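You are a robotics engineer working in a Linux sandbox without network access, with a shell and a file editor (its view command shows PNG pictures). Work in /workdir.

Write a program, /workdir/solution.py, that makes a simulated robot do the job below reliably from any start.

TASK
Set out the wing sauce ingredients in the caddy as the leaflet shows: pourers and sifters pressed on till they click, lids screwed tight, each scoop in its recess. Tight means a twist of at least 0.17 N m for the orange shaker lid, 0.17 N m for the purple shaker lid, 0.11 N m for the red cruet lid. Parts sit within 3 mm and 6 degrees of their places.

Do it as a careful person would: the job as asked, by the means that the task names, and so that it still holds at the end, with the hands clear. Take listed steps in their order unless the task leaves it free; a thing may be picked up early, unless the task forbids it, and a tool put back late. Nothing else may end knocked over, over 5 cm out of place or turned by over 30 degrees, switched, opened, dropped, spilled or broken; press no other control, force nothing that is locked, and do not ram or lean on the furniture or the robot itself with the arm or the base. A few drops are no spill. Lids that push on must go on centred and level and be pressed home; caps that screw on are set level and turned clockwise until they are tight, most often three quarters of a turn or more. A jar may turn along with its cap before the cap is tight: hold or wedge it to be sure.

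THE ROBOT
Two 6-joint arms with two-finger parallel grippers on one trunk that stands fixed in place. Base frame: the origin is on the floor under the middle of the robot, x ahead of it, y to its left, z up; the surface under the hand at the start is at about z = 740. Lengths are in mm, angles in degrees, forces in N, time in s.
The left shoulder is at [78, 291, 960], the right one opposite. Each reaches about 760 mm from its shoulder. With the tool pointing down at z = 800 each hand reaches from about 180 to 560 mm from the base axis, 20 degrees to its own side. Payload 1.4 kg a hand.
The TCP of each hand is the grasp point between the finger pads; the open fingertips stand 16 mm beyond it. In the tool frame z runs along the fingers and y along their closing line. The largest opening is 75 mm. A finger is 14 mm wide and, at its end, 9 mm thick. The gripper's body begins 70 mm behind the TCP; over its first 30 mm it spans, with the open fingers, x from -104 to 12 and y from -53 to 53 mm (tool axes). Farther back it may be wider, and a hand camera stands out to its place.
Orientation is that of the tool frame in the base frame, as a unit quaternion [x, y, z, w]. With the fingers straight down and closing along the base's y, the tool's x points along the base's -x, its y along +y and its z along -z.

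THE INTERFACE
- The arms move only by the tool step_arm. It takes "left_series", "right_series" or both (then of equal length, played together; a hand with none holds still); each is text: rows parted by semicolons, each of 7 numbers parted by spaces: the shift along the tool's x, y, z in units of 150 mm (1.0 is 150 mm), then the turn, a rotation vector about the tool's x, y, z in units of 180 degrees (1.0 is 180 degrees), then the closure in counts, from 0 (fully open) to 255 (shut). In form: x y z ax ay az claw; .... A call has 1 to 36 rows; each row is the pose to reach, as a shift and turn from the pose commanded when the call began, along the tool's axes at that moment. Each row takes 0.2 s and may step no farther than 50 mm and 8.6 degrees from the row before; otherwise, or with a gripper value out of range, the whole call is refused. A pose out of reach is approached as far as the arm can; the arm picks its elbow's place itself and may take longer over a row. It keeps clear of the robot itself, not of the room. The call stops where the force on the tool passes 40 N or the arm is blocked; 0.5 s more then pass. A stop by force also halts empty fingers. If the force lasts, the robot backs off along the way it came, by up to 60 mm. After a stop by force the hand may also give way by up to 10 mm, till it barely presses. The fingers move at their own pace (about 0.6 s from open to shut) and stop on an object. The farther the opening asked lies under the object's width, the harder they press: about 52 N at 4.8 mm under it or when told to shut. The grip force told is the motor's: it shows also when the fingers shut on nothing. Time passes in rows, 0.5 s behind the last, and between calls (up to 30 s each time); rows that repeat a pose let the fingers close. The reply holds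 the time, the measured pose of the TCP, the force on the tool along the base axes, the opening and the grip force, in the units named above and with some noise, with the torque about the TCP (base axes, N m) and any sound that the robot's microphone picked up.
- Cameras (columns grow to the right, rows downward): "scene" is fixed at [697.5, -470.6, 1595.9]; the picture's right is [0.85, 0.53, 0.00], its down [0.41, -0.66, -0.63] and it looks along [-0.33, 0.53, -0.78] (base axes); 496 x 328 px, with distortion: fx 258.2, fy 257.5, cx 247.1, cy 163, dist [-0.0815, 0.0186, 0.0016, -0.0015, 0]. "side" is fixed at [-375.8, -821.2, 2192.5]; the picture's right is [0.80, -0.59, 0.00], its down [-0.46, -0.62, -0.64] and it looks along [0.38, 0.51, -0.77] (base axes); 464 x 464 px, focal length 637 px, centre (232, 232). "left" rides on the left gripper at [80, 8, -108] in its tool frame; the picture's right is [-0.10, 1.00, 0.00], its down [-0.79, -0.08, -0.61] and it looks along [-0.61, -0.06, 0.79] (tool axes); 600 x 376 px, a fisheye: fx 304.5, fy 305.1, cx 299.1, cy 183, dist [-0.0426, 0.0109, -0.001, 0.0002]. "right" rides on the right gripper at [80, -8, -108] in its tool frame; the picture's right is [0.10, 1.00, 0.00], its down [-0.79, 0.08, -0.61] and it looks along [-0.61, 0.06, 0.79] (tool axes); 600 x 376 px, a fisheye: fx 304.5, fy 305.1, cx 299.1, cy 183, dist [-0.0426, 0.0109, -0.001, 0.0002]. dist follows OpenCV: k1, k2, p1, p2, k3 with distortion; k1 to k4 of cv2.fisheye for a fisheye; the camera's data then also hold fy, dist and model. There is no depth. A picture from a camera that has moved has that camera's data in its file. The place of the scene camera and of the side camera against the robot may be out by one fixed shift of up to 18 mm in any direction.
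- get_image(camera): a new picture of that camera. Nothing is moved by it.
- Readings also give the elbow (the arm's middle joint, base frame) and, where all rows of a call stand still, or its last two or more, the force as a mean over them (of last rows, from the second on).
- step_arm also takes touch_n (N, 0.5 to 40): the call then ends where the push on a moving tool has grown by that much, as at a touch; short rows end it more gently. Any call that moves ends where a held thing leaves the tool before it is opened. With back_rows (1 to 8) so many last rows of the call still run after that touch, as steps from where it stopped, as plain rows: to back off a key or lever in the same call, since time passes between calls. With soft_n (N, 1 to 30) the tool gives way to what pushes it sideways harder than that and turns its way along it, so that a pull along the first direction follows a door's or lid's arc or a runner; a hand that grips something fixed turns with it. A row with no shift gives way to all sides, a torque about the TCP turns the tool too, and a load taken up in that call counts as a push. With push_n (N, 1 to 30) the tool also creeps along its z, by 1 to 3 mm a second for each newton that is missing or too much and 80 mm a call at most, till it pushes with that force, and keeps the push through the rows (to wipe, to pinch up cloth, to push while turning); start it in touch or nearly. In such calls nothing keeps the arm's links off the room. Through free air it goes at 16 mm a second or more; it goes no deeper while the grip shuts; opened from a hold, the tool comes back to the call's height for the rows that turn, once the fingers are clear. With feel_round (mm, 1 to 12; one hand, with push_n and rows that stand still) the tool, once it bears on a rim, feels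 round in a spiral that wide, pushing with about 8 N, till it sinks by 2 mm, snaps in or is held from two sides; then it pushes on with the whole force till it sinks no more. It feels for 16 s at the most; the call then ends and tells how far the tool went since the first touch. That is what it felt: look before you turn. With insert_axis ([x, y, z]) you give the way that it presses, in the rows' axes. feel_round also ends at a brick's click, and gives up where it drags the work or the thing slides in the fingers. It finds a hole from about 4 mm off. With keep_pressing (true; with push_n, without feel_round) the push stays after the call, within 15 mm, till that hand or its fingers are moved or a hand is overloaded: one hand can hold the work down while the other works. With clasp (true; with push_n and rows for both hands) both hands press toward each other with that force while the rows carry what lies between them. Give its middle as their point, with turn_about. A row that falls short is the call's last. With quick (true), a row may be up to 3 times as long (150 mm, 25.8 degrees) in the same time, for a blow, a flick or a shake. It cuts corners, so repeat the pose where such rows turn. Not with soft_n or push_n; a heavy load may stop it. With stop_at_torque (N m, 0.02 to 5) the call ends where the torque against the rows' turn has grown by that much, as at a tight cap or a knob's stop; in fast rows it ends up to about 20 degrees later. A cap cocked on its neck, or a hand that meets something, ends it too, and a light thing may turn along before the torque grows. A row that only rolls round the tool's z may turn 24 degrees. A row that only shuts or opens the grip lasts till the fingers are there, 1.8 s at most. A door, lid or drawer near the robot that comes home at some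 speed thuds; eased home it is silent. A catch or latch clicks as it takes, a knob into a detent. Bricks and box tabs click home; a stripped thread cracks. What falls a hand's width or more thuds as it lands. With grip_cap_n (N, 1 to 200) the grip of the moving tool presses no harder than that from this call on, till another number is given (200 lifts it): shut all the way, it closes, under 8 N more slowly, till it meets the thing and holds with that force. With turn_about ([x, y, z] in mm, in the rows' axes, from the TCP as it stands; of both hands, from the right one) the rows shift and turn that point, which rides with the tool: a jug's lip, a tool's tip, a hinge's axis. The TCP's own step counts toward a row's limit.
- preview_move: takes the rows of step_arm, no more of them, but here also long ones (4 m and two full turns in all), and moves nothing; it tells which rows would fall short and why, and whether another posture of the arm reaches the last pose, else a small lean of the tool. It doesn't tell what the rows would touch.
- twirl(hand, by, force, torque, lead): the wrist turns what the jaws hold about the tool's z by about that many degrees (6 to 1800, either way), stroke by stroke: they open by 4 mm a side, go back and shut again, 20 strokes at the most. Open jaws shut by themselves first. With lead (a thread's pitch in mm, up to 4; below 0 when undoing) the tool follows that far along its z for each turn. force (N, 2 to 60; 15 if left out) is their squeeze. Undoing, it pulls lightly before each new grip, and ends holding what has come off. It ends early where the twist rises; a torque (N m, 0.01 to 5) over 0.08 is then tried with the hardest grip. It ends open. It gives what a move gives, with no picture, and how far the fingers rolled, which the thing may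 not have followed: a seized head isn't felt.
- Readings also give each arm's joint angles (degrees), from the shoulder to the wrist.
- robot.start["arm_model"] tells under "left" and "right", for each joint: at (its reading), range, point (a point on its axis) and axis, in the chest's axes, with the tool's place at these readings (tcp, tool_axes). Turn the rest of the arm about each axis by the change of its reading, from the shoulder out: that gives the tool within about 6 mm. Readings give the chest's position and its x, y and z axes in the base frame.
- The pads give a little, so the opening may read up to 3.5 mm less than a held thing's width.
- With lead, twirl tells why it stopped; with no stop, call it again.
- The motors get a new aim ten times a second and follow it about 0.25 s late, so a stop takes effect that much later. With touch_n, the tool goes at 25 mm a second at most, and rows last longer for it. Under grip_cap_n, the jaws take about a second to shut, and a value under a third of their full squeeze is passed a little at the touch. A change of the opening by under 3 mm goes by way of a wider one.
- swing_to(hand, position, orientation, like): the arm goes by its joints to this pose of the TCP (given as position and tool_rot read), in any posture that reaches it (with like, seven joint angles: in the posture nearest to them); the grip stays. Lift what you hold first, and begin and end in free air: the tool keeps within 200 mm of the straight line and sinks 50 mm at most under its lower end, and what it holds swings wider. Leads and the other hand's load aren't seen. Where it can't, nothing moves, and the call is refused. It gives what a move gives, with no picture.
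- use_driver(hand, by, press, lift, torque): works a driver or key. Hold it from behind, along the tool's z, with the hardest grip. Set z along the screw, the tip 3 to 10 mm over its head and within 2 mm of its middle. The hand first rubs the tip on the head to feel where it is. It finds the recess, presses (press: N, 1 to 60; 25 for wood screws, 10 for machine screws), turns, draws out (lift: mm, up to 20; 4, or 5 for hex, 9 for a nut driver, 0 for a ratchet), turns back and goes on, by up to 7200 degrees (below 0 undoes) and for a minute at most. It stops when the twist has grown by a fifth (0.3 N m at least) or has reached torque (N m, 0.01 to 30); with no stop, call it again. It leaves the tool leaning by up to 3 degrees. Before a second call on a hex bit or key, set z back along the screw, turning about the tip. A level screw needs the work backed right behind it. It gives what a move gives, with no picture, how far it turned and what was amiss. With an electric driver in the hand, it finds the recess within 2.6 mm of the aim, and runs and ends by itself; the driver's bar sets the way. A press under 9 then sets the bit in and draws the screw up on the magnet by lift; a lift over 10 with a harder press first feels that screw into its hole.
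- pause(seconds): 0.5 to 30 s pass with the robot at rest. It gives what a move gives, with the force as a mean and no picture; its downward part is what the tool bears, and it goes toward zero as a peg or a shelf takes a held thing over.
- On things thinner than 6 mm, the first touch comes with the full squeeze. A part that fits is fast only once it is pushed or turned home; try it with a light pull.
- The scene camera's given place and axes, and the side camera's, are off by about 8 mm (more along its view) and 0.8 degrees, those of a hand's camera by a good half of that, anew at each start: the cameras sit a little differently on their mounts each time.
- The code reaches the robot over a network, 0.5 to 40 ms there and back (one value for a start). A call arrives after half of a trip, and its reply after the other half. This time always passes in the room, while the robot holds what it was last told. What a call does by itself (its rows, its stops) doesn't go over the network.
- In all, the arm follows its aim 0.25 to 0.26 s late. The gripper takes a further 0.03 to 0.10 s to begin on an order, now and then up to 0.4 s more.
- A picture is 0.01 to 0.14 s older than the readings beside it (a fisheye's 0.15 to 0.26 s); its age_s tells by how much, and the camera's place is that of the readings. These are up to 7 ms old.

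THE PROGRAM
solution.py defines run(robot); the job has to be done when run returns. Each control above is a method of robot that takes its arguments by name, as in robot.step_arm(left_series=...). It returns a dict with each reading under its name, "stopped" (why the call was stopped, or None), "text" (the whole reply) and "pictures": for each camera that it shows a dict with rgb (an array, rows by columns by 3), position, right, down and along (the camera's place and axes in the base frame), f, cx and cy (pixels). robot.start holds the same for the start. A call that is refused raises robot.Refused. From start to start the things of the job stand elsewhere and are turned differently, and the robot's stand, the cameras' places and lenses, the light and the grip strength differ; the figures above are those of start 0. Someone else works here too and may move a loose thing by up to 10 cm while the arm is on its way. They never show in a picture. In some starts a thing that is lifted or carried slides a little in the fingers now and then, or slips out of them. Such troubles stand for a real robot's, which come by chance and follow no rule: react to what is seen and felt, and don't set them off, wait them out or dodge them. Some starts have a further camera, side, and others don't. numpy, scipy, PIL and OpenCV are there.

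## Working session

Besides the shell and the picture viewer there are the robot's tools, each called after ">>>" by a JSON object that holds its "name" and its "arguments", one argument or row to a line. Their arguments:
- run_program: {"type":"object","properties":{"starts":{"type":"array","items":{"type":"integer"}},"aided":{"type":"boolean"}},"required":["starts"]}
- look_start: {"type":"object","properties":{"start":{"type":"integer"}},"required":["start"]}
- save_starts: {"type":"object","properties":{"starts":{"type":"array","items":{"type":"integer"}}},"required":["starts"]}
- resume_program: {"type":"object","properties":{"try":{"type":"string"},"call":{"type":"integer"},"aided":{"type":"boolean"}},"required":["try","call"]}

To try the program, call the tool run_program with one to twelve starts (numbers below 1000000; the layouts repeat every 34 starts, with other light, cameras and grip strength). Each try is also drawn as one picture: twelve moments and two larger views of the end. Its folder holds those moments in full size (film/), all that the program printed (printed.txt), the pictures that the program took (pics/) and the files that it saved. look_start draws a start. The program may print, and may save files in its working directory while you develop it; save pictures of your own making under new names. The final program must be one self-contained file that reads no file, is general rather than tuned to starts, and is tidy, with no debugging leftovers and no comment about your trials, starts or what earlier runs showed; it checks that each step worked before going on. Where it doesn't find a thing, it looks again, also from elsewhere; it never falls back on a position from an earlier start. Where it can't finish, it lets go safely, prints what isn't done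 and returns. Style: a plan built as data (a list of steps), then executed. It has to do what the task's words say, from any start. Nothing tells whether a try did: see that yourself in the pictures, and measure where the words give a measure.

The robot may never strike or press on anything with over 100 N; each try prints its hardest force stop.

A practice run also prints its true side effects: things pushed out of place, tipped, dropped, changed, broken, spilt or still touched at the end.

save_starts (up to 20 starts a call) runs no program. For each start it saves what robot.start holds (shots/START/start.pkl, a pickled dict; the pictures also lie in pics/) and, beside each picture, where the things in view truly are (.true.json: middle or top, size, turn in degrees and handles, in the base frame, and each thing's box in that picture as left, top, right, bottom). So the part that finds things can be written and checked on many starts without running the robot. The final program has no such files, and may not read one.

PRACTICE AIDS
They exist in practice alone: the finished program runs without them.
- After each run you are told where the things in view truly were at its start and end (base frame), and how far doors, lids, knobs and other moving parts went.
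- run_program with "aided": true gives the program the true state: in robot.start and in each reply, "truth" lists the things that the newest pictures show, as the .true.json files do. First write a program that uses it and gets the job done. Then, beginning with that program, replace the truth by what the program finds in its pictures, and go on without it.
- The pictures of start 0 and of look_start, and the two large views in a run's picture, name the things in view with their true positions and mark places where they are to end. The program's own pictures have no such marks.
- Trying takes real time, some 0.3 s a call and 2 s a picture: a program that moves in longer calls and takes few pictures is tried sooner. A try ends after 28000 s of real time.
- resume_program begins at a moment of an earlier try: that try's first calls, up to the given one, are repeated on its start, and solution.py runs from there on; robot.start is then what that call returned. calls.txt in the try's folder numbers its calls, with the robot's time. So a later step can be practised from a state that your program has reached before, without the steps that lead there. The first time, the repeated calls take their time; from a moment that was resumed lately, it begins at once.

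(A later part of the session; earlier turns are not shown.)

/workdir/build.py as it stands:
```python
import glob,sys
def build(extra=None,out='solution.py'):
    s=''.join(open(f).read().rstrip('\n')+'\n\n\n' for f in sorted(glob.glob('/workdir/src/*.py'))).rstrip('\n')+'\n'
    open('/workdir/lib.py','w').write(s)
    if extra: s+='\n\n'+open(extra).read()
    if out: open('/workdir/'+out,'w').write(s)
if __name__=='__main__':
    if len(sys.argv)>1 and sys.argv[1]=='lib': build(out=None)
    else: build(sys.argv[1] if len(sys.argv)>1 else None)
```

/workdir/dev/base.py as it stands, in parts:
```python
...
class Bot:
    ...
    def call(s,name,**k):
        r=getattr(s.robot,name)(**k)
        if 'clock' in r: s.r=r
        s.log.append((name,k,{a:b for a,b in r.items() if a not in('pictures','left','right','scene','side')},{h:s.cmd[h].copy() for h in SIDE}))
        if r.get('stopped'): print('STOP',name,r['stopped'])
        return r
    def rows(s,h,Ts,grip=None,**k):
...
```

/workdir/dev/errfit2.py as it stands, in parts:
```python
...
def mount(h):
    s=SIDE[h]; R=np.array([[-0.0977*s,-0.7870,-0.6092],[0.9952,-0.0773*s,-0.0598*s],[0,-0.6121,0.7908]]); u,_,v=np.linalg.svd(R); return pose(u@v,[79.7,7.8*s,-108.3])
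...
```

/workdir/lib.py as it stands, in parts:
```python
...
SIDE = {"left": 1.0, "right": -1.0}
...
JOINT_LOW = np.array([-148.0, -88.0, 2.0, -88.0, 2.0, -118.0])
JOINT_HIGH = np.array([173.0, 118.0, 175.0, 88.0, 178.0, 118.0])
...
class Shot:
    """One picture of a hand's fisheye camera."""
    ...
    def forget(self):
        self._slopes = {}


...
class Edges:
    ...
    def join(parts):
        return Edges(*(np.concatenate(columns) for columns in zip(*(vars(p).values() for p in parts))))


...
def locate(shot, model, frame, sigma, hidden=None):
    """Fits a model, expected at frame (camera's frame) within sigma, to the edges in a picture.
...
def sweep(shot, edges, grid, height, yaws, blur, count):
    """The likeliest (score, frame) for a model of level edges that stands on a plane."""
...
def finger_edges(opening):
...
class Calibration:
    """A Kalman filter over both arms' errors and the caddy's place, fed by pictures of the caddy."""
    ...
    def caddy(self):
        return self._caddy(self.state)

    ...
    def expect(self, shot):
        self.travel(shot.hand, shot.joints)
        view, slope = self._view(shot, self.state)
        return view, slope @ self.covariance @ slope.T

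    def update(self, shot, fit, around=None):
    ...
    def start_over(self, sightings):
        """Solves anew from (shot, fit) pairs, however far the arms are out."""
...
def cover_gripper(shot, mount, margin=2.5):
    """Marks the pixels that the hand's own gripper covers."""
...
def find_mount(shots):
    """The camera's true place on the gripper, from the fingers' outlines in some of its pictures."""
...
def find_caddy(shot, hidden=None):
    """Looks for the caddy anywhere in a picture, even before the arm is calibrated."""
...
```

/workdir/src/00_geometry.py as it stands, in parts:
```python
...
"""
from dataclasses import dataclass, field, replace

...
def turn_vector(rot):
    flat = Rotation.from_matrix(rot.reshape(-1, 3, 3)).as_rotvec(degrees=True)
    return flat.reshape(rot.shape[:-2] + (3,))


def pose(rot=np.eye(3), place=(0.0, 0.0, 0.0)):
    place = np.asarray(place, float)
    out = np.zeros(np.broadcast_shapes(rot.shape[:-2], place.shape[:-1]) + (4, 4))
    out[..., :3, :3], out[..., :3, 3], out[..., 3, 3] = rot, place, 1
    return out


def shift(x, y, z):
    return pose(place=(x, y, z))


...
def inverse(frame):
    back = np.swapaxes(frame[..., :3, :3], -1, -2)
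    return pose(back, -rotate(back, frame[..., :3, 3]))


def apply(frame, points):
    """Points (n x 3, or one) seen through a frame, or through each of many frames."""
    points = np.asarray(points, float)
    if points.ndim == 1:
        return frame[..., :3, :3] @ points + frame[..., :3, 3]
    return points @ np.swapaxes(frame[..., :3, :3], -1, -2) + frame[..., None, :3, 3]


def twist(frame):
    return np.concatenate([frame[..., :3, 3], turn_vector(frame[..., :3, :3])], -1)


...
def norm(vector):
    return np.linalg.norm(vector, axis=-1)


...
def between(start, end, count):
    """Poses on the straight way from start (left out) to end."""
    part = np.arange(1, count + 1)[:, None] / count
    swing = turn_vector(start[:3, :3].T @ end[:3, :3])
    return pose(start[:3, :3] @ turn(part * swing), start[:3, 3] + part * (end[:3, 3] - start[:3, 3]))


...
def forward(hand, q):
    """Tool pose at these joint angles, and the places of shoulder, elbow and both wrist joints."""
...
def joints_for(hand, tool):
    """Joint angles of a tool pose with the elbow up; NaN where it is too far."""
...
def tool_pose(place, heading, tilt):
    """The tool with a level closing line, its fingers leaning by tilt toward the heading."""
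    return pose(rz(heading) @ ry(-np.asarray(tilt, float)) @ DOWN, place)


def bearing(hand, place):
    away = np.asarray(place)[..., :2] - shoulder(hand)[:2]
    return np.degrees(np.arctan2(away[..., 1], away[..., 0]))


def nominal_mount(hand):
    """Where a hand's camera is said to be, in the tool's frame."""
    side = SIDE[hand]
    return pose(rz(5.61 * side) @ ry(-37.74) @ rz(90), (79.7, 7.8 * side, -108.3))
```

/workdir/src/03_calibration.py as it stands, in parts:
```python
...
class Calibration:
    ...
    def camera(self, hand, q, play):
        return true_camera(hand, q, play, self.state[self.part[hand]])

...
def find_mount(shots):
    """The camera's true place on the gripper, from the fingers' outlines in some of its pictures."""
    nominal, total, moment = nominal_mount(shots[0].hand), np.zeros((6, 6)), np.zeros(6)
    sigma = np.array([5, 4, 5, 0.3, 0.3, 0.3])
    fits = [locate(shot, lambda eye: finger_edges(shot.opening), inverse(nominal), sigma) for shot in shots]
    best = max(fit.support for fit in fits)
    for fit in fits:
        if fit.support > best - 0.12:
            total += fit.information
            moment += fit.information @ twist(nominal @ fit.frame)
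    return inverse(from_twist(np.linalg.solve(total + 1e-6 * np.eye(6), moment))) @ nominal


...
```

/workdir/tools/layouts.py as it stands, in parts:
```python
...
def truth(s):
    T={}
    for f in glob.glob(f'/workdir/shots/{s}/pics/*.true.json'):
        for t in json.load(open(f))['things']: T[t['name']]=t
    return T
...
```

View /workdir/view/a.png

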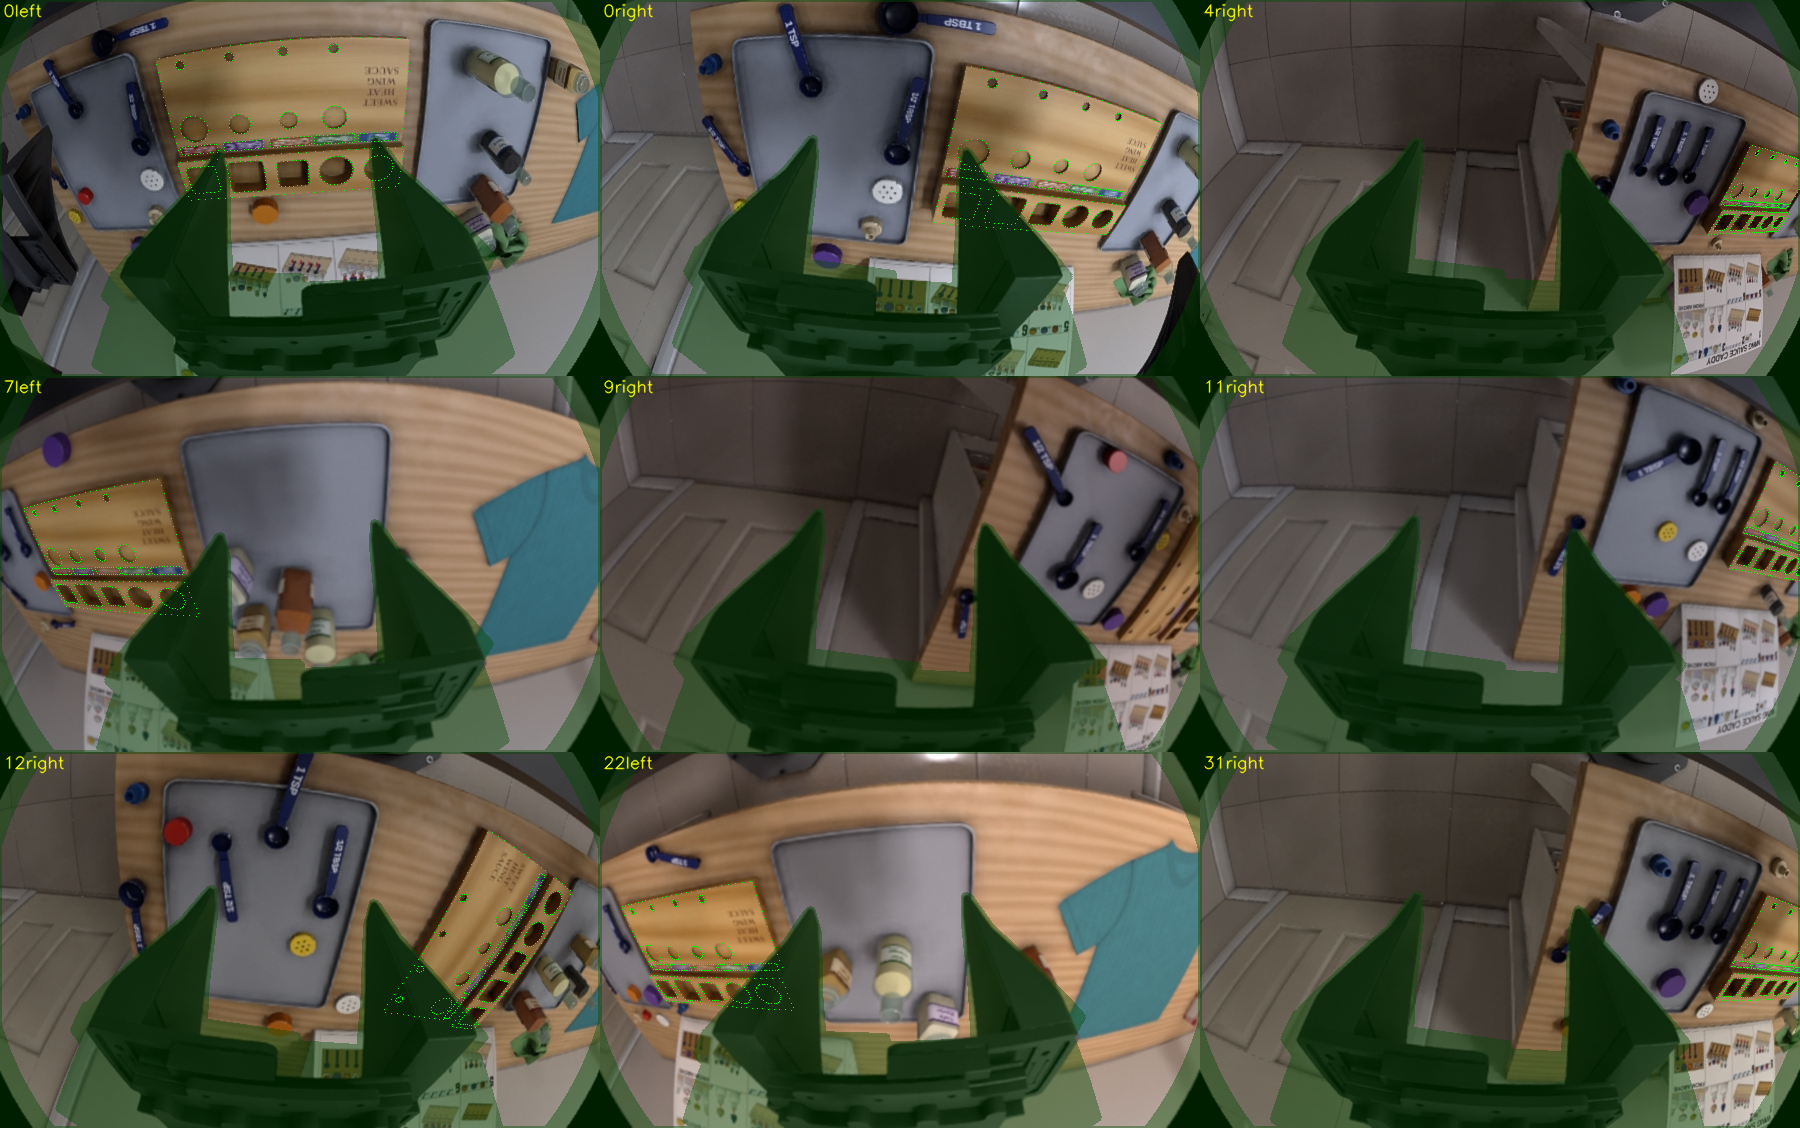

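```bash
cd /workdir && cat dev/errfit2.py && python3 - <<'E'
import pickle
L=pickle.load(open('runs/007_start0/log.pkl','rb'))
print(L['log'][0][2]['text']); print(L['log'][0][2].keys())
print([l[2]['text'] for l in L['log'] if any('reach' in k for k in l[2])][0])
E
```

```text
import sys; sys.path[:0]=['/workdir/dev','/workdir/tools']
from base import *
from scipy.optimize import least_squares
def mount(h):
    s=SIDE[h]; R=np.array([[-0.0977*s,-0.7870,-0.6092],[0.9952,-0.0773*s,-0.0598*s],[0,-0.6121,0.7908]]); u,_,v=np.linalg.svd(R); return pose(u@v,[79.7,7.8*s,-108.3])
L=pickle.load(open('runs/005_start14/log.pkl','rb')); P=L['pics']; C=pickle.load(open('dev/C14.pkl','rb')); F=pose(rz(-90),[400,60,740-0.25])
G=dict(off=(6,2),mount_t=(3,4),mount_r=(3,.5),flex=(3,1),lash=(6,.3),link=(3,2),base_t=(3,2),base_r=(2,.3),gain=(6,.5),tilt=(6,.3),sin=(12,.3),side=(3,1),wflex=(2,.5))
def fk2(h,q,x,sg):
    s=SIDE[h]; T0,ch=fk(h,q,True); a=rz(-s*q[0])[:,0]; g=apply(T0,[-44,0,-110]); 
    t4=(g-ch[2])@a; t3=1.0*(g-ch[1])@a+0.9*(ch[2]-ch[1])@a; t2=(g-ch[0])@a+0.9*(ch[2]-ch[0])@a+1.2*(ch[1]-ch[0])@a
    q=q+x['off']+x['lash']*sg+x['gain']*(q-[30,30,90,50,90,0])/57+x['sin'][:6]*np.sin(np.radians(2*q))+x['sin'][6:]*np.cos(np.radians(2*q)); q[1:4]+=x['flex']*[t2/1000,t3/500,t4/100]
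    q[4]+=x['wflex'][0]*np.sin(np.radians(q[4]-90)); q[5]+=x['wflex'][1]*T0[2,1]
    R=turn([*x['base_r'],0])@rz(-s*q[0]); p=np.array([60,300*s,960.])+x['base_t']+R@[20,x['side'][0],0]; t=x['tilt']
    R=R@rx(t[0])@ry(q[1]); p=p+R@[0,0,264+x['link'][0]]
    R=R@turn([t[1],0,t[2]])@ry(q[2]-90); p=p+R@[245+x['link'][1],x['side'][1],60]
    R=R@turn([t[3],0,t[4]])@ry(q[3]-90); p=p+R@[0,x['side'][2],-74-x['link'][2]]
    R=R@rx(s*(q[4]-90))@ry(t[5])@rz(s*q[5]); p=p+R@[-44,0,-166.3]
    return pose(R@DOWN,p)@mount(h)@pose(turn(x['mount_r']),x['mount_t'])
for use in(['off','mount_t','mount_r'],['+','lash'],['+','lash','flex'],['+','lash','flex','link'],['+','lash','flex','gain'],['+','lash','flex','base_t','base_r'],['+','lash','flex','tilt','side'],['+','lash','flex','sin'],['+','lash','flex','wflex']):
  if use[0]=='+': use=['off','mount_t','mount_r']+use[1:]
  print(use[3:])
  for h in SIDE:
    I=[i for i,p in enumerate(P) if p['cam']==h]; Q=np.array([ik(h,cam_pose(P[i])@inv(mount(h))) for i in I]); S=np.sign(np.diff(Q,axis=0,prepend=Q[:1]))
    sig=np.concatenate([[G[k][1]]*G[k][0] for k in use])
    def un(v):
        x={k:np.zeros(G[k][0]) for k in G}; i=0
        for k in use: x[k]=v[i:i+G[k][0]]; i+=G[k][0]
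        return x
    def res(v):
        x=un(v); out=[]
        for i,q,sg in zip(I,Q,S):
            A=fk2(h,q,x,sg); B=F@C[i]; pt=inv(B)[:3,:3]@([400,60,760]-B[:3,3]); pt=pt/np.linalg.norm(pt)*140
            out.append(np.r_[(apply(A,pt)-apply(B,pt))/0.6,rotvec(A[:3,:3]@B[:3,:3].T)/0.15])
        return np.r_[np.ravel(out),v/sig]
    r=least_squares(res,np.zeros(len(sig))); e=r.fun[:-len(sig)].reshape(-1,6)*[.6,.6,.6,.15,.15,.15]; x=un(r.x)
    print('  ',h,round(r.cost),e.std(0),{k:x[k] for k in (use[-2:] if len(use)>3 else use)})
clock: 3.4
left_position: [286.7, 170.0, 1010.9]
left_tool_rot: [0.001, 1.0, -0.003, 0.0]
left_contact_force: [-0.5, 0.1, 0.2]
left_moment: [0.03, 0.01, -0.01]
left_width: 75.0
left_grasp_force: 0.2
left_joint angles: [25.5, 6.3, 0.0, 90.9, 82.6, 89.7, 25.4]
left_elbow: [105.2, 280.1, 1220.3]
right_position: [196.4, -511.9, 998.2]
right_tool_rot: [0.476, 0.879, -0.001, -0.003]
right_contact_force: [0.9, 0.2, -0.5]
right_moment: [0.01, 0.0, -0.04]
right_width: 75.0
right_grasp_force: 0.1
right_joint angles: [-57.0, 5.5, 0.0, 94.7, 80.0, 90.3, 0.0]
right_elbow: [84.1, -339.2, 1220.6]
right joints allow a turn about the tool's z of: [120.0, -120.0]
chest position: [-0.1, -0.0, 960.1]
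chest axes: [[1.0, 0.0, 0.0], [0.0, 1.0, 0.0], [0.0, 0.0, 1.0]]
dict_keys(['stopped', 'text', 'clock', 'left_position', 'left_tool_rot', 'left_contact_force', 'left_moment', 'left_width', 'left_grasp_force', 'left_joint angles', 'left_elbow', 'right_position', 'right_tool_rot', 'right_contact_force', 'right_moment', 'right_width', 'right_grasp_force', 'right_joint angles', 'right_elbow', "right joints allow a turn about the tool's z of", 'chest position', 'chest axes', 'truth'])
clock: 119.9
left_position: [196.9, 511.0, 997.6]
left_tool_rot: [-0.476, 0.88, -0.001, 0.002]
left_contact_force: [0.0, 0.2, 0.4]
left_moment: [0.05, 0.01, 0.0]
left_width: 75.0
left_grasp_force: 0.1
left_joint angles: [-57.1, 5.1, 0.0, 95.3, 79.6, 89.8, -0.3]
left_elbow: [85.3, 335.5, 1223.9]
right_position: [246.9, -306.1, 830.8]
right_tool_rot: [-0.039, 0.982, -0.014, 0.182]
right_contact_force: [1.6, 0.0, -0.7]
right_moment: [-0.01, -0.03, 0.01]
right_width: 75.0
right_grasp_force: 0.0
right_joint angles: [-0.1, -19.9, 0.0, 156.7, 22.2, 90.8, -4.7]
right_elbow: [-11.4, -298.1, 1208.3]
right hand out of reach, approached as far as the arm can: row 8 (row 8: the arm would meet the robot's body; short by 3.0 mm and 8.0 degrees)
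right joints allow a turn about the tool's z of: [0.0, -80.0]
chest position: [-0.1, -0.0, 960.1]
chest axes: [[1.0, 0.0, 0.0], [0.0, 1.0, 0.0], [0.0, 0.0, 1.0]]
```

```bash
cd /workdir && cat > src/04_arm.py <<'E'
# ---------------------------------------------------------------------------- arms

ROW_SHIFT, ROW_TURN, CALL_ROWS = 45.0, 8.0, 36


class Arm:
    """Moves one arm. Poses are true ones: the calibration turns them into readings and back."""

    def __init__(self, robot, hand, calibration):
        self.robot, self.hand, self.calibration = robot, hand, calibration
        self.closure, self.play, self.joints = 0, np.zeros(6), None
        self.read(robot.start)
        self.command = self.reading

    def read(self, reply):
        hand = self.hand
        self.reading = pose(Rotation.from_quat(reply[hand + "_tool_rot"]).as_matrix(), reply[hand + "_position"])
        self.opening, self.squeeze = reply[hand + "_width"], reply[hand + "_grasp_force"]
        self.force = np.array(reply.get(hand + "_mean force", reply[hand + "_contact_force"]), float)
        self.moment = np.array(reply[hand + "_moment"], float)
        self.pass_through(joints_for(hand, self.reading))

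    def pass_through(self, joints):
        """Keeps track of the side of its play on which each gear lies."""
        if self.joints is not None:
            self.play = np.clip(self.play + np.nan_to_num(joints - self.joints) / 0.25, -1, 1)
        self.joints = joints

    @property
    def tool(self):
        return self.calibration.tool(self.hand, self.joints, self.play)

    def reading_for(self, tool):
        """What the motors read when the tool is truly at this pose."""
        reading = tool @ inverse(self.tool) @ self.reading
        for _ in range(3):
            joints = joints_for(self.hand, reading)
            if np.isnan(joints).any():
                break
            play = np.clip(self.play + (joints - self.joints) / 0.25, -1, 1)
            reading = tool @ inverse(self.calibration.tool(self.hand, joints, play)) @ reading
        return reading

    def send(self, rows, **options):
        """Runs through commanded poses; the reply is that of the last call."""
        for first in range(0, len(rows), CALL_ROWS):
            part = rows[first:first + CALL_ROWS]
            numbers = twist(inverse(self.command) @ part) / [150, 150, 150, 180, 180, 180]
            series = "; ".join(" ".join(f"{v:.6f}" for v in row) + f" {self.closure}" for row in numbers)
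            reply = self.robot.step_arm(**{self.hand + "_series": series}, **options)
            whole = not reply["stopped"] and not any(key.startswith(self.hand + " hand out") for key in reply)
            if whole:
                for joints in joints_for(self.hand, part[:-1]):
                    if norm(joints - joints_for(self.hand, part[-1])) > 1.5:
                        self.pass_through(joints)
            self.read(reply)
            self.command = part[-1] if whole else self.reading
            if not whole:
                break
        return reply

    def look(self):
        shot = Shot(self.robot.get_image(camera=self.hand)["pictures"][self.hand], self.hand, self.opening)
        self.pass_through(shot.joints)
        shot.play = self.play
        cover_gripper(shot, self.calibration.mount[self.hand])
        return shot
E
cat > dev/rec.py <<'E'
import pickle,time,numpy as np
np.set_printoptions(precision=2,suppress=True,linewidth=190)
class Recorder:
    def __init__(s,robot): s._r=robot; s.start=robot.start; s.Refused=robot.Refused; s.log=[]; s.tag=''; s.truth={}; s._truth(robot.start); s.extra=[]
    def _truth(s,r):
        for t in r.get('truth') or []: s.truth[t['name']]=t
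    def __getattr__(s,n):
        f=getattr(s._r,n)
        def g(**k):
            r=f(**k); s._truth(r); s.log.append((n,k,{a:b for a,b in r.items() if a not in('left','right','scene','side')},s.tag)); return r
        return g
    def save(s): pickle.dump(dict(start=s.start,log=s.log,extra=s.extra),open('log.pkl','wb'))
E
cat > dev/x_common.py <<'E'
import sys; sys.path.insert(0,'/workdir/dev')
from rec import Recorder
def okq(q,m=3): return bool(((q>JOINT_LOW+m)&(q<JOINT_HIGH-m)).all())
def line(a,T,step=30,hold=0,ang=7,**k):
    n=int(max(norm(T[:3,3]-a.command[:3,3])/step,norm(turn_vector(a.command[:3,:3].T@T[:3,:3]))/ang))+1
    return a.send(np.array(list(between(a.command,T,n))+[T]*hold),**k)
def joint(a,T,hold=0):
    p,q=joints_for(a.hand,a.command),joints_for(a.hand,T); n=1
    while True:
        Ts=forward(a.hand,np.linspace(p,q,n+1))[0]; d=twist(inverse(Ts[:-1])@Ts[1:])
        if norm(d[:,:3]).max()<44 and norm(d[:,3:]).max()<8: break
        n+=1
    return a.send(np.array(list(Ts[1:])+[T]*hold))
def aim(h,at,dist,heading=None,tilt=0,off=20):
    heading=bearing(h,at) if heading is None else heading
    T=tool_pose([0,0,0],heading,tilt); v=np.array([80,8*SIDE[h],-108])+dist*np.array([-np.sin(np.radians(off)),0,np.cos(np.radians(off))])
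    T[:3,3]=np.array(at)-T[:3,:3]@v; return T
def park(h): return tool_pose([60+250*np.cos(1.0),SIDE[h]*(300+250*np.sin(1.0)),1000],SIDE[h]*57,0)
def calibrate(arms,cal,N=7,hands=SIDE):
    rng=np.random.default_rng(1); sight=[]; c=np.array([420,110,750.])
    for h in hands:
        a=arms[h]; o=[x for x in SIDE if x!=h][0]; joint(arms[o],park(o)); n=0; shots=[]
        while n<N:
            at=c+[rng.uniform(-50,50),rng.uniform(-60,60),0]
            P=aim(h,at,rng.uniform(260,380),bearing(h,at)+rng.uniform(-1,1)*(80 if n%2 else 30),rng.uniform(-20,35),rng.uniform(12,25))
            if not okq(joints_for(h,P),5) or P[2,3]<900 or P[0,3]>480 or apply(P,[80,0,-108])[0]<190: continue
            joint(a,P,hold=3); S=a.look(); n+=1; shots.append(S)
            if n>3:
                V,cov=cal.expect(S); f=locate(S,caddy_edges,V,cov+np.diag([.5,.5,.5,.1,.1,.1])**2); 
                print(h,n,'pred',twist(inverse(V)@f.frame),np.sqrt(np.diag(cov)),round(f.support,2),round(f.surprise,1))
                if f.support>0.6: sight.append((S,f)); cal.update(S,f)
            else:
                f=find_caddy(S); print(h,n,f and f.support)
                if f: sight.append((S,f)); cal.start_over(sight); c=cal.caddy[:3,3]+[0,0,10]
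        cal.mount[h]=find_mount(shots); print('mount',twist(cal.mount[h]@inverse(nominal_mount(h))))
    cal.start_over(sight); print('caddy',cal.state[-3:]); return sight
E
cat > dev/x1.py <<'E'
def run(robot):
    robot=Recorder(robot); cal=Calibration(); arms={h:Arm(robot,h,cal) for h in SIDE}
    try:
        calibrate(arms,cal,7,['right','left']); print(robot.truth['bamboo caddy'])
        a=arms['left']; at=apply(cal.caddy,[-60,-50,120]); T=a.reading_for(tool_pose(at,bearing('left',at),0))
        def show(t,r=None): e=a.reading@inverse(T); print(t,a.reading[:3,3]-T[:3,3],turn_vector(e[:3,:3]),a.force,a.moment,r and r['stopped'] or '')
        joint(a,T); show('arrive')
        for s in (0.5,1,2): a.read(robot.pause(seconds=s)); show('pause')
        robot.tag='small'
        for ax in range(3):
            tot=np.zeros(3)
            for d in (0.5,0.5,1,1,-0.5,-0.5,-1,-1):
                tot[ax]+=d; a.send(np.array([shift(*tot)@T]*2)); print(ax,tot[ax],a.reading[:3,3]-T[:3,3],a.force)
        robot.tag='touch'; a.closure=255; line(a,T,hold=3)
        for x,y,n in((-60,-50,2),(-120,-60,4),(60,-50,8)):
            at=apply(cal.caddy,[x,y,18+15.5+12]); T=a.reading_for(tool_pose(at,bearing('left',at),0)); line(a,shift(0,0,15)@T); line(a,T,hold=2); show('above')
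            r=line(a,shift(0,0,-22)@T,step=2,touch_n=n); show('touch',r); print('  true z',apply(inverse(cal.caddy),a.tool[:3,3]))
            a.read(robot.pause(seconds=1)); show('pause'); r=a.send(np.array([a.command]*2)); show('still')
            r=a.send(np.array([a.command]*8),push_n=5); show('push5',r); r=a.send(np.array([a.command]*8),push_n=20); show('push20',r); print('  true z',apply(inverse(cal.caddy),a.tool[:3,3]))
            a.send(np.array([a.command]*2)); show('still')
            line(a,shift(0,0,20)@T,hold=2); show('up20')
        print(r['text'])
    finally: robot.save()
E
cat > mk.sh <<'E'
#!/bin/bash
cd /workdir; cat dev/x_common.py dev/$1.py > /tmp/extra.py; python3 build.py /tmp/extra.py; python3 -c "import ast;ast.parse(open('/workdir/solution.py').read())"
E
chmod +x mk.sh; ./mk.sh x1
```

```text
(no output)
```

>>> {"name": "run_program", "arguments": {
  "starts": [0],
  "aided": true
}}

```text
start 0: the program ran to its end; ended at 120 s after 86 calls; force stops 0; side effects: cd caddy is still touched; picture: runs/008_start0/film.png
truly, at the start (base frame, mm): bamboo caddy middle [380.0, 159.0, 757.0], turned -91.0 degrees; soy cruet middle [434.0, 489.0, 805.0], turned -63.0 degrees; vinegar cruet middle [303.0, 439.0, 807.0], turned 92.0 degrees; ginger shaker middle [295.0, 616.0, 784.0], turned 0.0 degrees; garlic shaker middle [614.0, 501.0, 787.0], turned -62.0 degrees; maple cruet middle [528.0, 499.0, 808.0], turned 59.0 degrees; half tablespoon scoop middle [345.0, -57.0, 752.0], turned -99.0 degrees; half teaspoon scoop middle [402.0, -312.0, 748.0], turned -61.0 degrees; teaspoon scoop middle [264.0, -183.0, 752.0], turned -73.0 degrees; tablespoon scoop middle [220.0, -35.0, 750.0], turned -180.0 degrees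; blue pourer middle [277.0, -313.0, 754.0], turned 118.0 degrees; beige pourer middle [528.0, -92.0, 758.0], turned 131.0 degrees; yellow sifter middle [528.0, -316.0, 745.0], turned -118.0 degrees; orange shaker lid middle [540.0, 106.0, 750.0], turned 82.0 degrees; white sifter middle [455.0, -72.0, 749.0], turned -90.0 degrees; purple shaker lid middle [620.0, -169.0, 750.0], turned -39.0 degrees
truly, at the end (base frame, mm): bamboo caddy middle [380.0, 159.0, 757.0], turned -91.0 degrees; soy cruet middle [434.0, 489.0, 805.0], turned -63.0 degrees; vinegar cruet middle [303.0, 439.0, 807.0], turned 92.0 degrees; ginger shaker middle [295.0, 616.0, 784.0], turned 0.0 degrees; garlic shaker middle [614.0, 501.0, 787.0], turned -62.0 degrees; maple cruet middle [528.0, 499.0, 808.0], turned 59.0 degrees; half tablespoon scoop middle [345.0, -57.0, 752.0], turned -99.0 degrees; half teaspoon scoop middle [402.0, -312.0, 748.0], turned -61.0 degrees; teaspoon scoop middle [264.0, -183.0, 752.0], turned -73.0 degrees; tablespoon scoop middle [220.0, -35.0, 750.0], turned -180.0 degrees; blue pourer middle [277.0, -313.0, 754.0], turned 118.0 degrees; beige pourer middle [528.0, -92.0, 758.0], turned 131.0 degrees; yellow sifter middle [528.0, -316.0, 745.0], turned -118.0 degrees; orange shaker lid middle [540.0, 106.0, 750.0], turned 82.0 degrees; white sifter middle [455.0, -72.0, 749.0], turned -90.0 degrees; purple shaker lid middle [620.0, -169.0, 750.0], turned -39.0 degrees
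1.3] [-0.03  0.04  0.  ] stopped in row 4 (left hand): the force on the tool changed by as much as was asked; the commanded pose now lies on the row's line, as far along as the tool got
  true z [-101.48  -50.13   39.55]
pause [  9.42 -20.1   -5.34] [-4.03 -1.18 -0.49] [ 0.04 -0.11  1.89] [0.   0.01 0.  ] 
still [  9.42 -20.1   -5.34] [-4.03 -1.18 -0.49] [ 0.23 -0.16  1.6 ] [ 0.04 -0.01  0.01] 
push5 [  9.22 -20.4   -6.14] [-4.03 -1.18 -0.49] [-0.27 -0.22  4.62] [0.08 0.04 0.  ] 
push20 [  9.52 -20.6   -7.74] [-3.91 -0.95 -0.6 ] [-1.31  0.76 16.64] [ 0.14  0.04 -0.04] 
  true z [-101.41  -50.03   37.26]
still [  9.52 -20.6   -7.74] [-3.91 -0.95 -0.6 ] [-1.84  0.37 18.56] [0.15 0.08 0.  ] 
up20 [ 3.12 -3.5  -5.24] [-0.11 -0.29  0.13] [ 1.09 -0.11 -0.06] [0.   0.02 0.02] 
above [-0.92 13.49 -8.39] [3.04 0.37 0.94] [-0.75  3.58 11.65] [-0.06  0.    0.01] 
touch [-1.02 15.89 -6.69] [3.8  0.47 0.83] [-0.7  0.4 -0.2] [0.03 0.01 0.02] stopped in row 9 (left hand): the force on the tool changed by as much as was asked; the commanded pose now lies on the row's line, as far along as the tool got
  true z [ 44.99 -51.52  39.6 ]
pause [ 0.08 14.89 -6.89] [3.58 0.18 0.84] [0.16 0.04 0.35] [0.02 0.04 0.02] 
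still [ 0.08 14.89 -6.89] [3.58 0.18 0.84] [0.   0.11 0.42] [ 0.    0.01 -0.01] 
push5 [ 0.18 14.59 -7.69] [3.54 0.07 0.84] [0.31 0.64 4.64] [0.01 0.02 0.02] 
push20 [ 0.28 14.89 -9.49] [3.62 0.29 0.83] [-0.65  1.19 15.07] [-0.17 -0.02  0.  ] 
  true z [ 45.7  -50.68  36.92]
still [ 0.28 14.89 -9.49] [3.76 0.36 0.83] [-1.16  1.08 18.02] [-0.11 -0.01  0.02] 
up20 [ 0.28 13.19 -7.49] [3.19 0.44 0.58] [1.67 2.22 6.72] [ 0.02 -0.01  0.06] 
clock: 117.5
left_position: [322.8, 105.7, 770.8]
left_tool_rot: [0.322, 0.947, 0.01, -0.003]
left_contact_force: [-0.8, 0.9, 18.5]
left_mean force: [-0.65, 1.19, 15.07]
left_moment: [-0.17, -0.02, 0.0]
left_width: 0.0
left_grasp_force: 39.9
left_joint angles: [37.1, 37.1, 0.0, 106.1, 37.6, 91.0, -0.5]
left_elbow: [203.2, 190.7, 1172.3]
right_position: [194.6, -510.9, 1001.8]
right_tool_rot: [0.476, 0.879, -0.003, 0.002]
right_contact_force: [-1.7, -0.6, -0.1]
right_mean force: [-0.13, 0.05, 0.02]
right_moment: [0.02, -0.01, 0.02]
right_width: 75.0
right_grasp_force: 0.0
right_joint angles: [-57.3, 4.7, 0.0, 94.7, 80.3, 90.2, -0.4]
right_elbow: [82.5, -332.6, 1220.1]
left joints allow a turn about the tool's z of: [120.0, -120.0]
chest position: [-0.3, -0.0, 960.1]
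chest axes: [[1.0, 0.0, 0.0002], [0.0, 1.0, 0.0], [-0.0002, 0.0, 1.0]]
```

```bash
cd /workdir && head -72 runs/008_start0/printed.txt | cut -c1-220
```

```text
right 1 0.8757463792253741
right 2 0.8544582522735661
right 3 0.7823963923963376
right 4 pred [ 0.47  0.29 -1.05  0.   -0.07 -0.06] [1.53 1.51 1.93 0.25 0.23 0.15] 0.84 0.8
right 5 pred [ 0.   -1.15  0.35 -0.13  0.02  0.05] [1.56 1.33 1.35 0.25 0.25 0.16] 0.83 1.0
right 6 pred [-1.25 -0.17  0.13 -0.01  0.08  0.06] [1.36 1.54 1.06 0.2  0.21 0.13] 0.91 0.9
right 7 pred [ 0.68  0.42  0.14 -0.03 -0.06 -0.03] [1.19 1.23 1.29 0.16 0.19 0.15] 0.85 0.8
mount [0. 0. 0. 0. 0. 0.]
left 1 0.8931262641309473
left 2 0.9257950453015678
left 3 0.8819852245111874
left 4 pred [-0.09 -0.1   0.04  0.04 -0.19  0.1 ] [1.17 2.45 0.82 0.36 0.22 0.15] 0.9 1.1
left 5 pred [ 2.75 -2.05 -0.52 -0.22 -0.33 -0.05] [1.6  1.57 0.8  0.25 0.23 0.13] 0.9 2.3
left 6 pred [-0.17  0.91  0.59  0.17  0.06  0.01] [1.34 1.44 0.74 0.27 0.2  0.16] 0.91 0.9
left 7 pred [ 0.83  0.25 -0.11  0.01  0.05 -0.17] [0.97 2.04 1.14 0.34 0.18 0.15] 0.87 1.2
mount [0. 0. 0. 0. 0. 0.]
caddy [369.98 163.35 -91.24]
{'name': 'bamboo caddy', 'centre': [380.0, 159.0, 757.0], 'size': [324.0, 220.0, 34.0], 'yaw': -91.0, 'tilt': 0, 'foot_top_z': [740.0, 774.0]}
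arrive [-1.23  0.9  -0.36] [-0.38 -0.21 -0.08] [-1.5  0.3  0. ] [ 0.   -0.02 -0.02] 
pause [-1.13  0.3  -0.76] [-0.27 -0.23 -0.19] [-0.61  0.46 -0.06] [-0.02  0.02  0.01] 
pause [-1.03  0.3  -0.76] [-0.27 -0.23 -0.19] [-0.36  0.32  0.02] [-0.02  0.01  0.  ] 
pause [-1.03  0.2  -0.76] [-0.27 -0.23 -0.19] [-0.43  0.3  -0.03] [-0.02  0.02 -0.03] 
0 0.5 [-1.03  0.2  -0.66] [-1.1  1.  -0.5]
0 1.0 [-0.03 -0.1  -0.46] [-1.3  0.7 -0.4]
0 2.0 [ 1.77 -0.1  -0.16] [-0.1  0.5  0. ]
0 3.0 [ 1.77 -0.1  -0.16] [-1.  -0.2  0.7]
0 2.5 [ 1.87 -0.1  -0.16] [-0.6  0.6  0.3]
0 2.0 [ 1.87 -0.1  -0.16] [-0.8 -0.4 -0.2]
0 1.0 [ 1.87 -0.1  -0.06] [ 0.1 -0.2  1. ]
0 0.0 [ 1.57 -0.3  -0.16] [-0.5  1.2 -0.7]
1 0.5 [ 1.47 -0.3  -0.16] [ 0.3 -0.2 -0.2]
1 1.0 [ 1.67  0.5  -0.06] [ 0.8 -0.4 -0.1]
1 2.0 [ 1.67  0.4  -0.06] [-0.4  0.7  1. ]
1 3.0 [ 1.77  0.8  -0.16] [-0.1 -0.8 -0.5]
1 2.5 [ 1.67  0.9  -0.16] [-0.3 -0.6 -0.5]
1 2.0 [ 0.77  0.9  -0.66] [ 1.9 -0.9 -0.2]
1 1.0 [-0.13  0.3  -1.16] [ 0.3  0.  -0.5]
1 0.0 [-0.43 -1.1  -1.06] [-1.1  0.3  0.6]
2 0.5 [-0.43 -0.7  -0.86] [1.2 0.3 0.2]
2 1.0 [-0.93 -0.7  -0.86] [0.  0.5 0.1]
2 2.0 [-0.73  0.   -0.66] [-0.6 -0.8 -1.4]
2 3.0 [-1.73  0.    0.84] [ 0.4  0.2 -0.1]
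2 2.5 [-1.73  0.    0.84] [-0.1 -0.4 -0.1]
2 2.0 [-1.73 -0.3   0.74] [-0.1  0.   0.2]
2 1.0 [-1.23 -0.3   0.64] [ 0.1 -0.5  0.5]
2 0.0 [-0.53 -0.6   0.34] [-1.1  0.9  0.1]
above [ 0.36 -0.47  0.92] [-0.4  -0.39 -0.09] [ 0.23 -0.08  0.  ] [ 0.01  0.04 -0.02] 
touch [-0.04 -0.87 -5.98] [-0.27 -0.3  -0.2 ] [0.2 0.3 0.6] [ 0.    0.   -0.01] stopped in row 7 (left hand): the force on the tool changed by as much as was asked; the commanded pose now lies on the row's line, as far a
  true z [-59.32 -49.97  39.5 ]
pause [ 0.06 -0.87 -6.08] [-0.27 -0.3  -0.2 ] [0.22 0.54 0.37] [-0.03 -0.03  0.03] 
still [ 0.06 -0.87 -6.08] [-0.27 -0.3  -0.2 ] [-0.11  0.53  0.32] [ 0.01 -0.04 -0.02] 
push5 [ 0.06 -0.97 -6.78] [-0.28 -0.41 -0.2 ] [-0.32  0.68  4.48] [ 0.01 -0.07  0.  ] 
push20 [ 0.16 -0.97 -8.38] [-0.27 -0.3  -0.2 ] [-1.18  0.67 16.17] [ 0.   -0.13 -0.02] 
  true z [-59.22 -49.83  37.1 ]
still [ 0.16 -0.97 -8.38] [-0.27 -0.3  -0.2 ] [-1.79  1.1  17.89] [ 0.   -0.08  0.03] 
up20 [-1.44 -0.27 -4.88] [-0.04  0.49  0.38] [-0.49  0.35 -0.02] [ 0.05 -0.01 -0.02] 
above [  9.22 -18.1   -7.04] [-3.7  -1.53 -0.48] [-0.11 -3.79 14.92] [0.09 0.08 0.01] 
touch [  9.32 -20.2   -5.34] [-4.03 -1.18 -0.49] [ 0.  -1.2  1.3] [-0.03  0.04  0.  ] stopped in row 4 (left hand): the force on the tool changed by as much as was asked; the commanded pose now lies on the row's line, as
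  true z [-101.48  -50.13   39.55]
pause [  9.42 -20.1   -5.34] [-4.03 -1.18 -0.49] [ 0.04 -0.11  1.89] [0.   0.01 0.  ] 
still [  9.42 -20.1   -5.34] [-4.03 -1.18 -0.49] [ 0.23 -0.16  1.6 ] [ 0.04 -0.01  0.01] 
push5 [  9.22 -20.4   -6.14] [-4.03 -1.18 -0.49] [-0.27 -0.22  4.62] [0.08 0.04 0.  ] 
push20 [  9.52 -20.6   -7.74] [-3.91 -0.95 -0.6 ] [-1.31  0.76 16.64] [ 0.14  0.04 -0.04] 
  true z [-101.41  -50.03   37.26]
still [  9.52 -20.6   -7.74] [-3.91 -0.95 -0.6 ] [-1.84  0.37 18.56] [0.15 0.08 0.  ] 
up20 [ 3.12 -3.5  -5.24] [-0.11 -0.29  0.13] [ 1.09 -0.11 -0.06] [0.   0.02 0.02] 
above [-0.92 13.49 -8.39] [3.04 0.37 0.94] [-0.75  3.58 11.65] [-0.06  0.    0.01] 
touch [-1.02 15.89 -6.69] [3.8  0.47 0.83] [-0.7  0.4 -0.2] [0.03 0.01 0.02] stopped in row 9 (left hand): the force on the tool changed by as much as was asked; the commanded pose now lies on the row's line, as far alon
  true z [ 44.99 -51.52  39.6 ]
pause [ 0.08 14.89 -6.89] [3.58 0.18 0.84] [0.16 0.04 0.35] [0.02 0.04 0.02] 
still [ 0.08 14.89 -6.89] [3.58 0.18 0.84] [0.   0.11 0.42] [ 0.    0.01 -0.01] 
push5 [ 0.18 14.59 -7.69] [3.54 0.07 0.84] [0.31 0.64 4.64] [0.01 0.02 0.02] 
```

```bash
cd /workdir && python3 - <<'E'
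s=open('src/03_calibration.py').read()
s=s.replace("""    fits = [locate(shot, lambda eye: finger_edges(shot.opening), inverse(nominal), sigma) for shot in shots]
""","""    shots = [copy(shot) for shot in shots]
    for shot in shots:
        shot.clear = shot.lit.astype(np.uint8)
    fits = [locate(shot, lambda eye: finger_edges(shot.opening), inverse(nominal), sigma) for shot in shots]
""")
open('src/03_calibration.py','w').write(s)
s=open('src/00_geometry.py').read()
s=s.replace("from dataclasses","from copy import copy\nfrom dataclasses")
open('src/00_geometry.py','w').write(s)
E
cat > dev/x2.py <<'E'
def run(robot):
    robot=Recorder(robot); cal=Calibration(); arms={h:Arm(robot,h,cal) for h in SIDE}
    try:
        calibrate(arms,cal,7,['left','right']); print(robot.truth['bamboo caddy'])
        robot.extra.append(('cal',cal.state.copy(),dict(cal.mount)))
        for h in ('right','left'):
            a=arms[h]; a.closure=255
            for x,y,tilt,dh in((40,-50,0,0),(40,-50,25,0),(40,-50,0,70)):
                at=apply(cal.caddy,[x,y,18+15.5+14]); T=a.reading_for(tool_pose(at,bearing(h,at)+dh,tilt))
                if not okq(joints_for(h,T)): print('unreach'); continue
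                robot.tag=''; joint(a,shift(0,0,60)@T); line(a,T,hold=2)
                for d in (8,14,18,22,28,34,22,10):
                    robot.tag='press'; r=line(a,shift(0,0,-d)@T,step=4,hold=3); robot.extra.append(('press',h,a.command,a.reading,a.force,a.moment))
                    print(h,tilt,dh,d,joints_for(h,a.command)-a.joints,a.force,a.moment,apply(inverse(cal.caddy),apply(a.tool,[[7,0,15.5],[-7,0,15.5]]))[:,2]-18,r['stopped'] or '')
                    if d==28: a.read(robot.pause(seconds=3)); print('   later',joints_for(h,a.command)-a.joints,a.force)
                robot.tag=''; line(a,shift(0,0,120)@T)
            a.closure=0; joint(a,park(h))
        L,R=arms['left'],arms['right']
        for hd,g in((0,0),(45,0),(90,0),(135,255),(-45,0),(-80,0)):
            T=tool_pose([400,-130,880],hd,0)
            if not okq(joints_for('right',T)): continue
            R.closure=g; joint(R,T,hold=4)
            for hh,tl,d in((-70,65,330),):
                P=aim('left',[400,-130,985],d,hh,tl,12); print(joints_for('left',P))
                if not okq(joints_for('left',P)): continue
                joint(L,P,hold=3); S=L.look(); S.forget(); robot.extra.append(('gripper',S.rgb.astype(np.uint8),S.focal,S.centre,S.dist,inverse(cal.camera('left',S.joints,S.play))@R.tool,R.joints,R.opening))
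    finally: robot.save()
E
./mk.sh x2
```

```text
(no output)
```

>>> {"name": "run_program", "arguments": {
  "starts": [0],
  "aided": true
}}

```text
start 0: the program ran to its end; ended at 202 s after 110 calls; force stops 0; side effects: none; picture: runs/009_start0/film.png
truly, at the start (base frame, mm): bamboo caddy middle [380.0, 159.0, 757.0], turned -91.0 degrees; soy cruet middle [434.0, 489.0, 805.0], turned -63.0 degrees; vinegar cruet middle [303.0, 439.0, 807.0], turned 92.0 degrees; ginger shaker middle [295.0, 616.0, 784.0], turned 0.0 degrees; garlic shaker middle [614.0, 501.0, 787.0], turned -62.0 degrees; maple cruet middle [528.0, 499.0, 808.0], turned 59.0 degrees; half tablespoon scoop middle [345.0, -57.0, 752.0], turned -99.0 degrees; half teaspoon scoop middle [402.0, -312.0, 748.0], turned -61.0 degrees; teaspoon scoop middle [264.0, -183.0, 752.0], turned -73.0 degrees; tablespoon scoop middle [220.0, -35.0, 750.0], turned -180.0 degrees; blue pourer middle [277.0, -313.0, 754.0], turned 118.0 degrees; beige pourer middle [528.0, -92.0, 758.0], turned 131.0 degrees; yellow sifter middle [528.0, -316.0, 745.0], turned -118.0 degrees; orange shaker lid middle [540.0, 106.0, 750.0], turned 82.0 degrees; white sifter middle [455.0, -72.0, 749.0], turned -90.0 degrees; purple shaker lid middle [620.0, -169.0, 750.0], turned -39.0 degrees
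truly, at the end (base frame, mm): bamboo caddy middle [380.0, 159.0, 757.0], turned -91.0 degrees; soy cruet middle [434.0, 489.0, 805.0], turned -63.0 degrees; vinegar cruet middle [303.0, 439.0, 807.0], turned 92.0 degrees; ginger shaker middle [295.0, 616.0, 784.0], turned 0.0 degrees; garlic shaker middle [614.0, 501.0, 787.0], turned -62.0 degrees; maple cruet middle [528.0, 499.0, 808.0], turned 59.0 degrees; half tablespoon scoop middle [345.0, -57.0, 752.0], turned -99.0 degrees; half teaspoon scoop middle [402.0, -312.0, 748.0], turned -61.0 degrees; teaspoon scoop middle [264.0, -183.0, 752.0], turned -73.0 degrees; tablespoon scoop middle [220.0, -35.0, 750.0], turned -180.0 degrees; blue pourer middle [277.0, -313.0, 754.0], turned 118.0 degrees; beige pourer middle [528.0, -92.0, 758.0], turned 131.0 degrees; yellow sifter middle [528.0, -316.0, 745.0], turned -118.0 degrees; orange shaker lid middle [540.0, 106.0, 750.0], turned 82.0 degrees; white sifter middle [455.0, -72.0, 749.0], turned -90.0 degrees; purple shaker lid middle [620.0, -169.0, 750.0], turned -39.0 degrees
0.12  2.33  0.89 -3.04  0.11 -0.21] [-0.67  0.53 12.88] [-0.04 -0.06  0.01] [2.72 2.77] 
   later [-0.08  2.29  0.94 -2.8   0.16 -0.17] [-0.29  0.43 11.32]
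left 0 0 34 [-0.11  3.13  1.1  -3.8   0.15 -0.21] [-1.3   1.   13.58] [-0.05 -0.08  0.02] [1.96 2.08] 
left 0 0 22 [-0.02  1.45  0.75 -1.78  0.16 -0.11] [-0.56  0.66  7.22] [-0.01 -0.03  0.03] [2.74 2.83] 
left 0 0 10 [-0.16 -0.21  0.43 -0.04  0.11 -0.25] [0.07 0.   0.07] [-0.02  0.   -0.01] [4.   4.04] 
left 25 0 8 [-0.08  0.37  0.33 -0.52 -0.08 -0.06] [0.06 0.04 0.32] [0.02 0.01 0.  ] [ 7.4  13.37] 
left 25 0 14 [-0.11  0.79  0.48 -1.08 -0.09 -0.08] [-1.52  0.75  5.28] [0.05 0.02 0.02] [3.51 9.48] 
left 25 0 18 [-0.13  1.58  0.65 -2.04 -0.1  -0.1 ] [-2.53  1.87  8.35] [ 0.04  0.08 -0.01] [3.22 9.18] 
left 25 0 22 [-0.05  2.3   0.66 -2.66 -0.12 -0.13] [-4.38  2.83 14.82] [ 0.11  0.12 -0.02] [2.3  8.29] 
left 25 0 28 [-0.03  3.51  0.86 -4.04  0.02 -0.03] [-6.63  4.19 21.37] [0.14 0.14 0.01] [1.79 7.78] 
   later [-0.03  3.51  0.86 -4.04  0.02 -0.03] [-5.99  3.73 20.69]
left 25 0 34 [-0.02  4.74  1.01 -5.45 -0.1  -0.1 ] [-9.45  6.01 28.47] [0.07 0.15 0.01] [1.2  7.19] 
left 25 0 22 [ 0.04  2.37  0.65 -2.69  0.03 -0.07] [-4.54  2.63 15.12] [0.14 0.1  0.05] [2.56 8.55] 
left 25 0 10 [ 0.06  0.11  0.09  0.14  0.04 -0.05] [-0.59 -0.13  1.27] [ 0.   -0.03 -0.02] [3.75 9.75] 
left 0 70 8 [-0.21  0.62 -0.17 -0.18 -0.04 -0.02] [0.18 0.09 0.43] [-0.01  0.06  0.  ] [8.48 8.52] 
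left 0 70 14 [-0.14  0.68  0.09 -0.51 -0.04  0.05] [0.12 0.54 2.41] [ 0.   -0.01  0.  ] [3.7  3.73] 
left 0 70 18 [-0.19  1.24  0.26 -1.24 -0.04 -0.01] [-0.49  1.    4.98] [ 0.02 -0.03 -0.02] [3.29 3.33] 
left 0 70 22 [-0.06  1.81  0.42 -1.97 -0.04 -0.01] [-0.72  0.56  7.  ] [ 0.05 -0.04  0.  ] [2.9  2.93] 
left 0 70 28 [-0.08  2.68  0.61 -3.04  0.13  0.07] [-1.88  2.34 10.98] [ 0.08 -0.09  0.01] [2.41 2.41] 
   later [-0.04  2.61  0.71 -3.15  0.21  0.11] [-1.37  1.96 10.92]
left 0 70 34 [ 0.01  3.43  0.95 -4.29  0.45  0.2 ] [-1.65  3.07 15.77] [ 0.11 -0.08  0.03] [1.93 1.84] 
left 0 70 22 [ 0.07  1.61  0.6  -2.12  0.45  0.11] [-1.2   1.53  7.31] [ 0.03 -0.07  0.02] [2.83 2.74] 
left 0 70 10 [ 0.07 -0.07  0.03  0.13  0.45  0.11] [ 0.78 -0.18 -0.05] [ 0.    0.02 -0.02] [3.81 3.72] 
[ 30.35 -16.94 115.68  22.45  54.67 -19.3 ]
[ 30.35 -16.94 115.68  22.45  54.67 -19.3 ]
[ 30.35 -16.94 115.68  22.45  54.67 -19.3 ]
[ 30.35 -16.94 115.68  22.45  54.67 -19.3 ]
[ 30.35 -16.94 115.68  22.45  54.67 -19.3 ]
[ 30.35 -16.94 115.68  22.45  54.67 -19.3 ]
```

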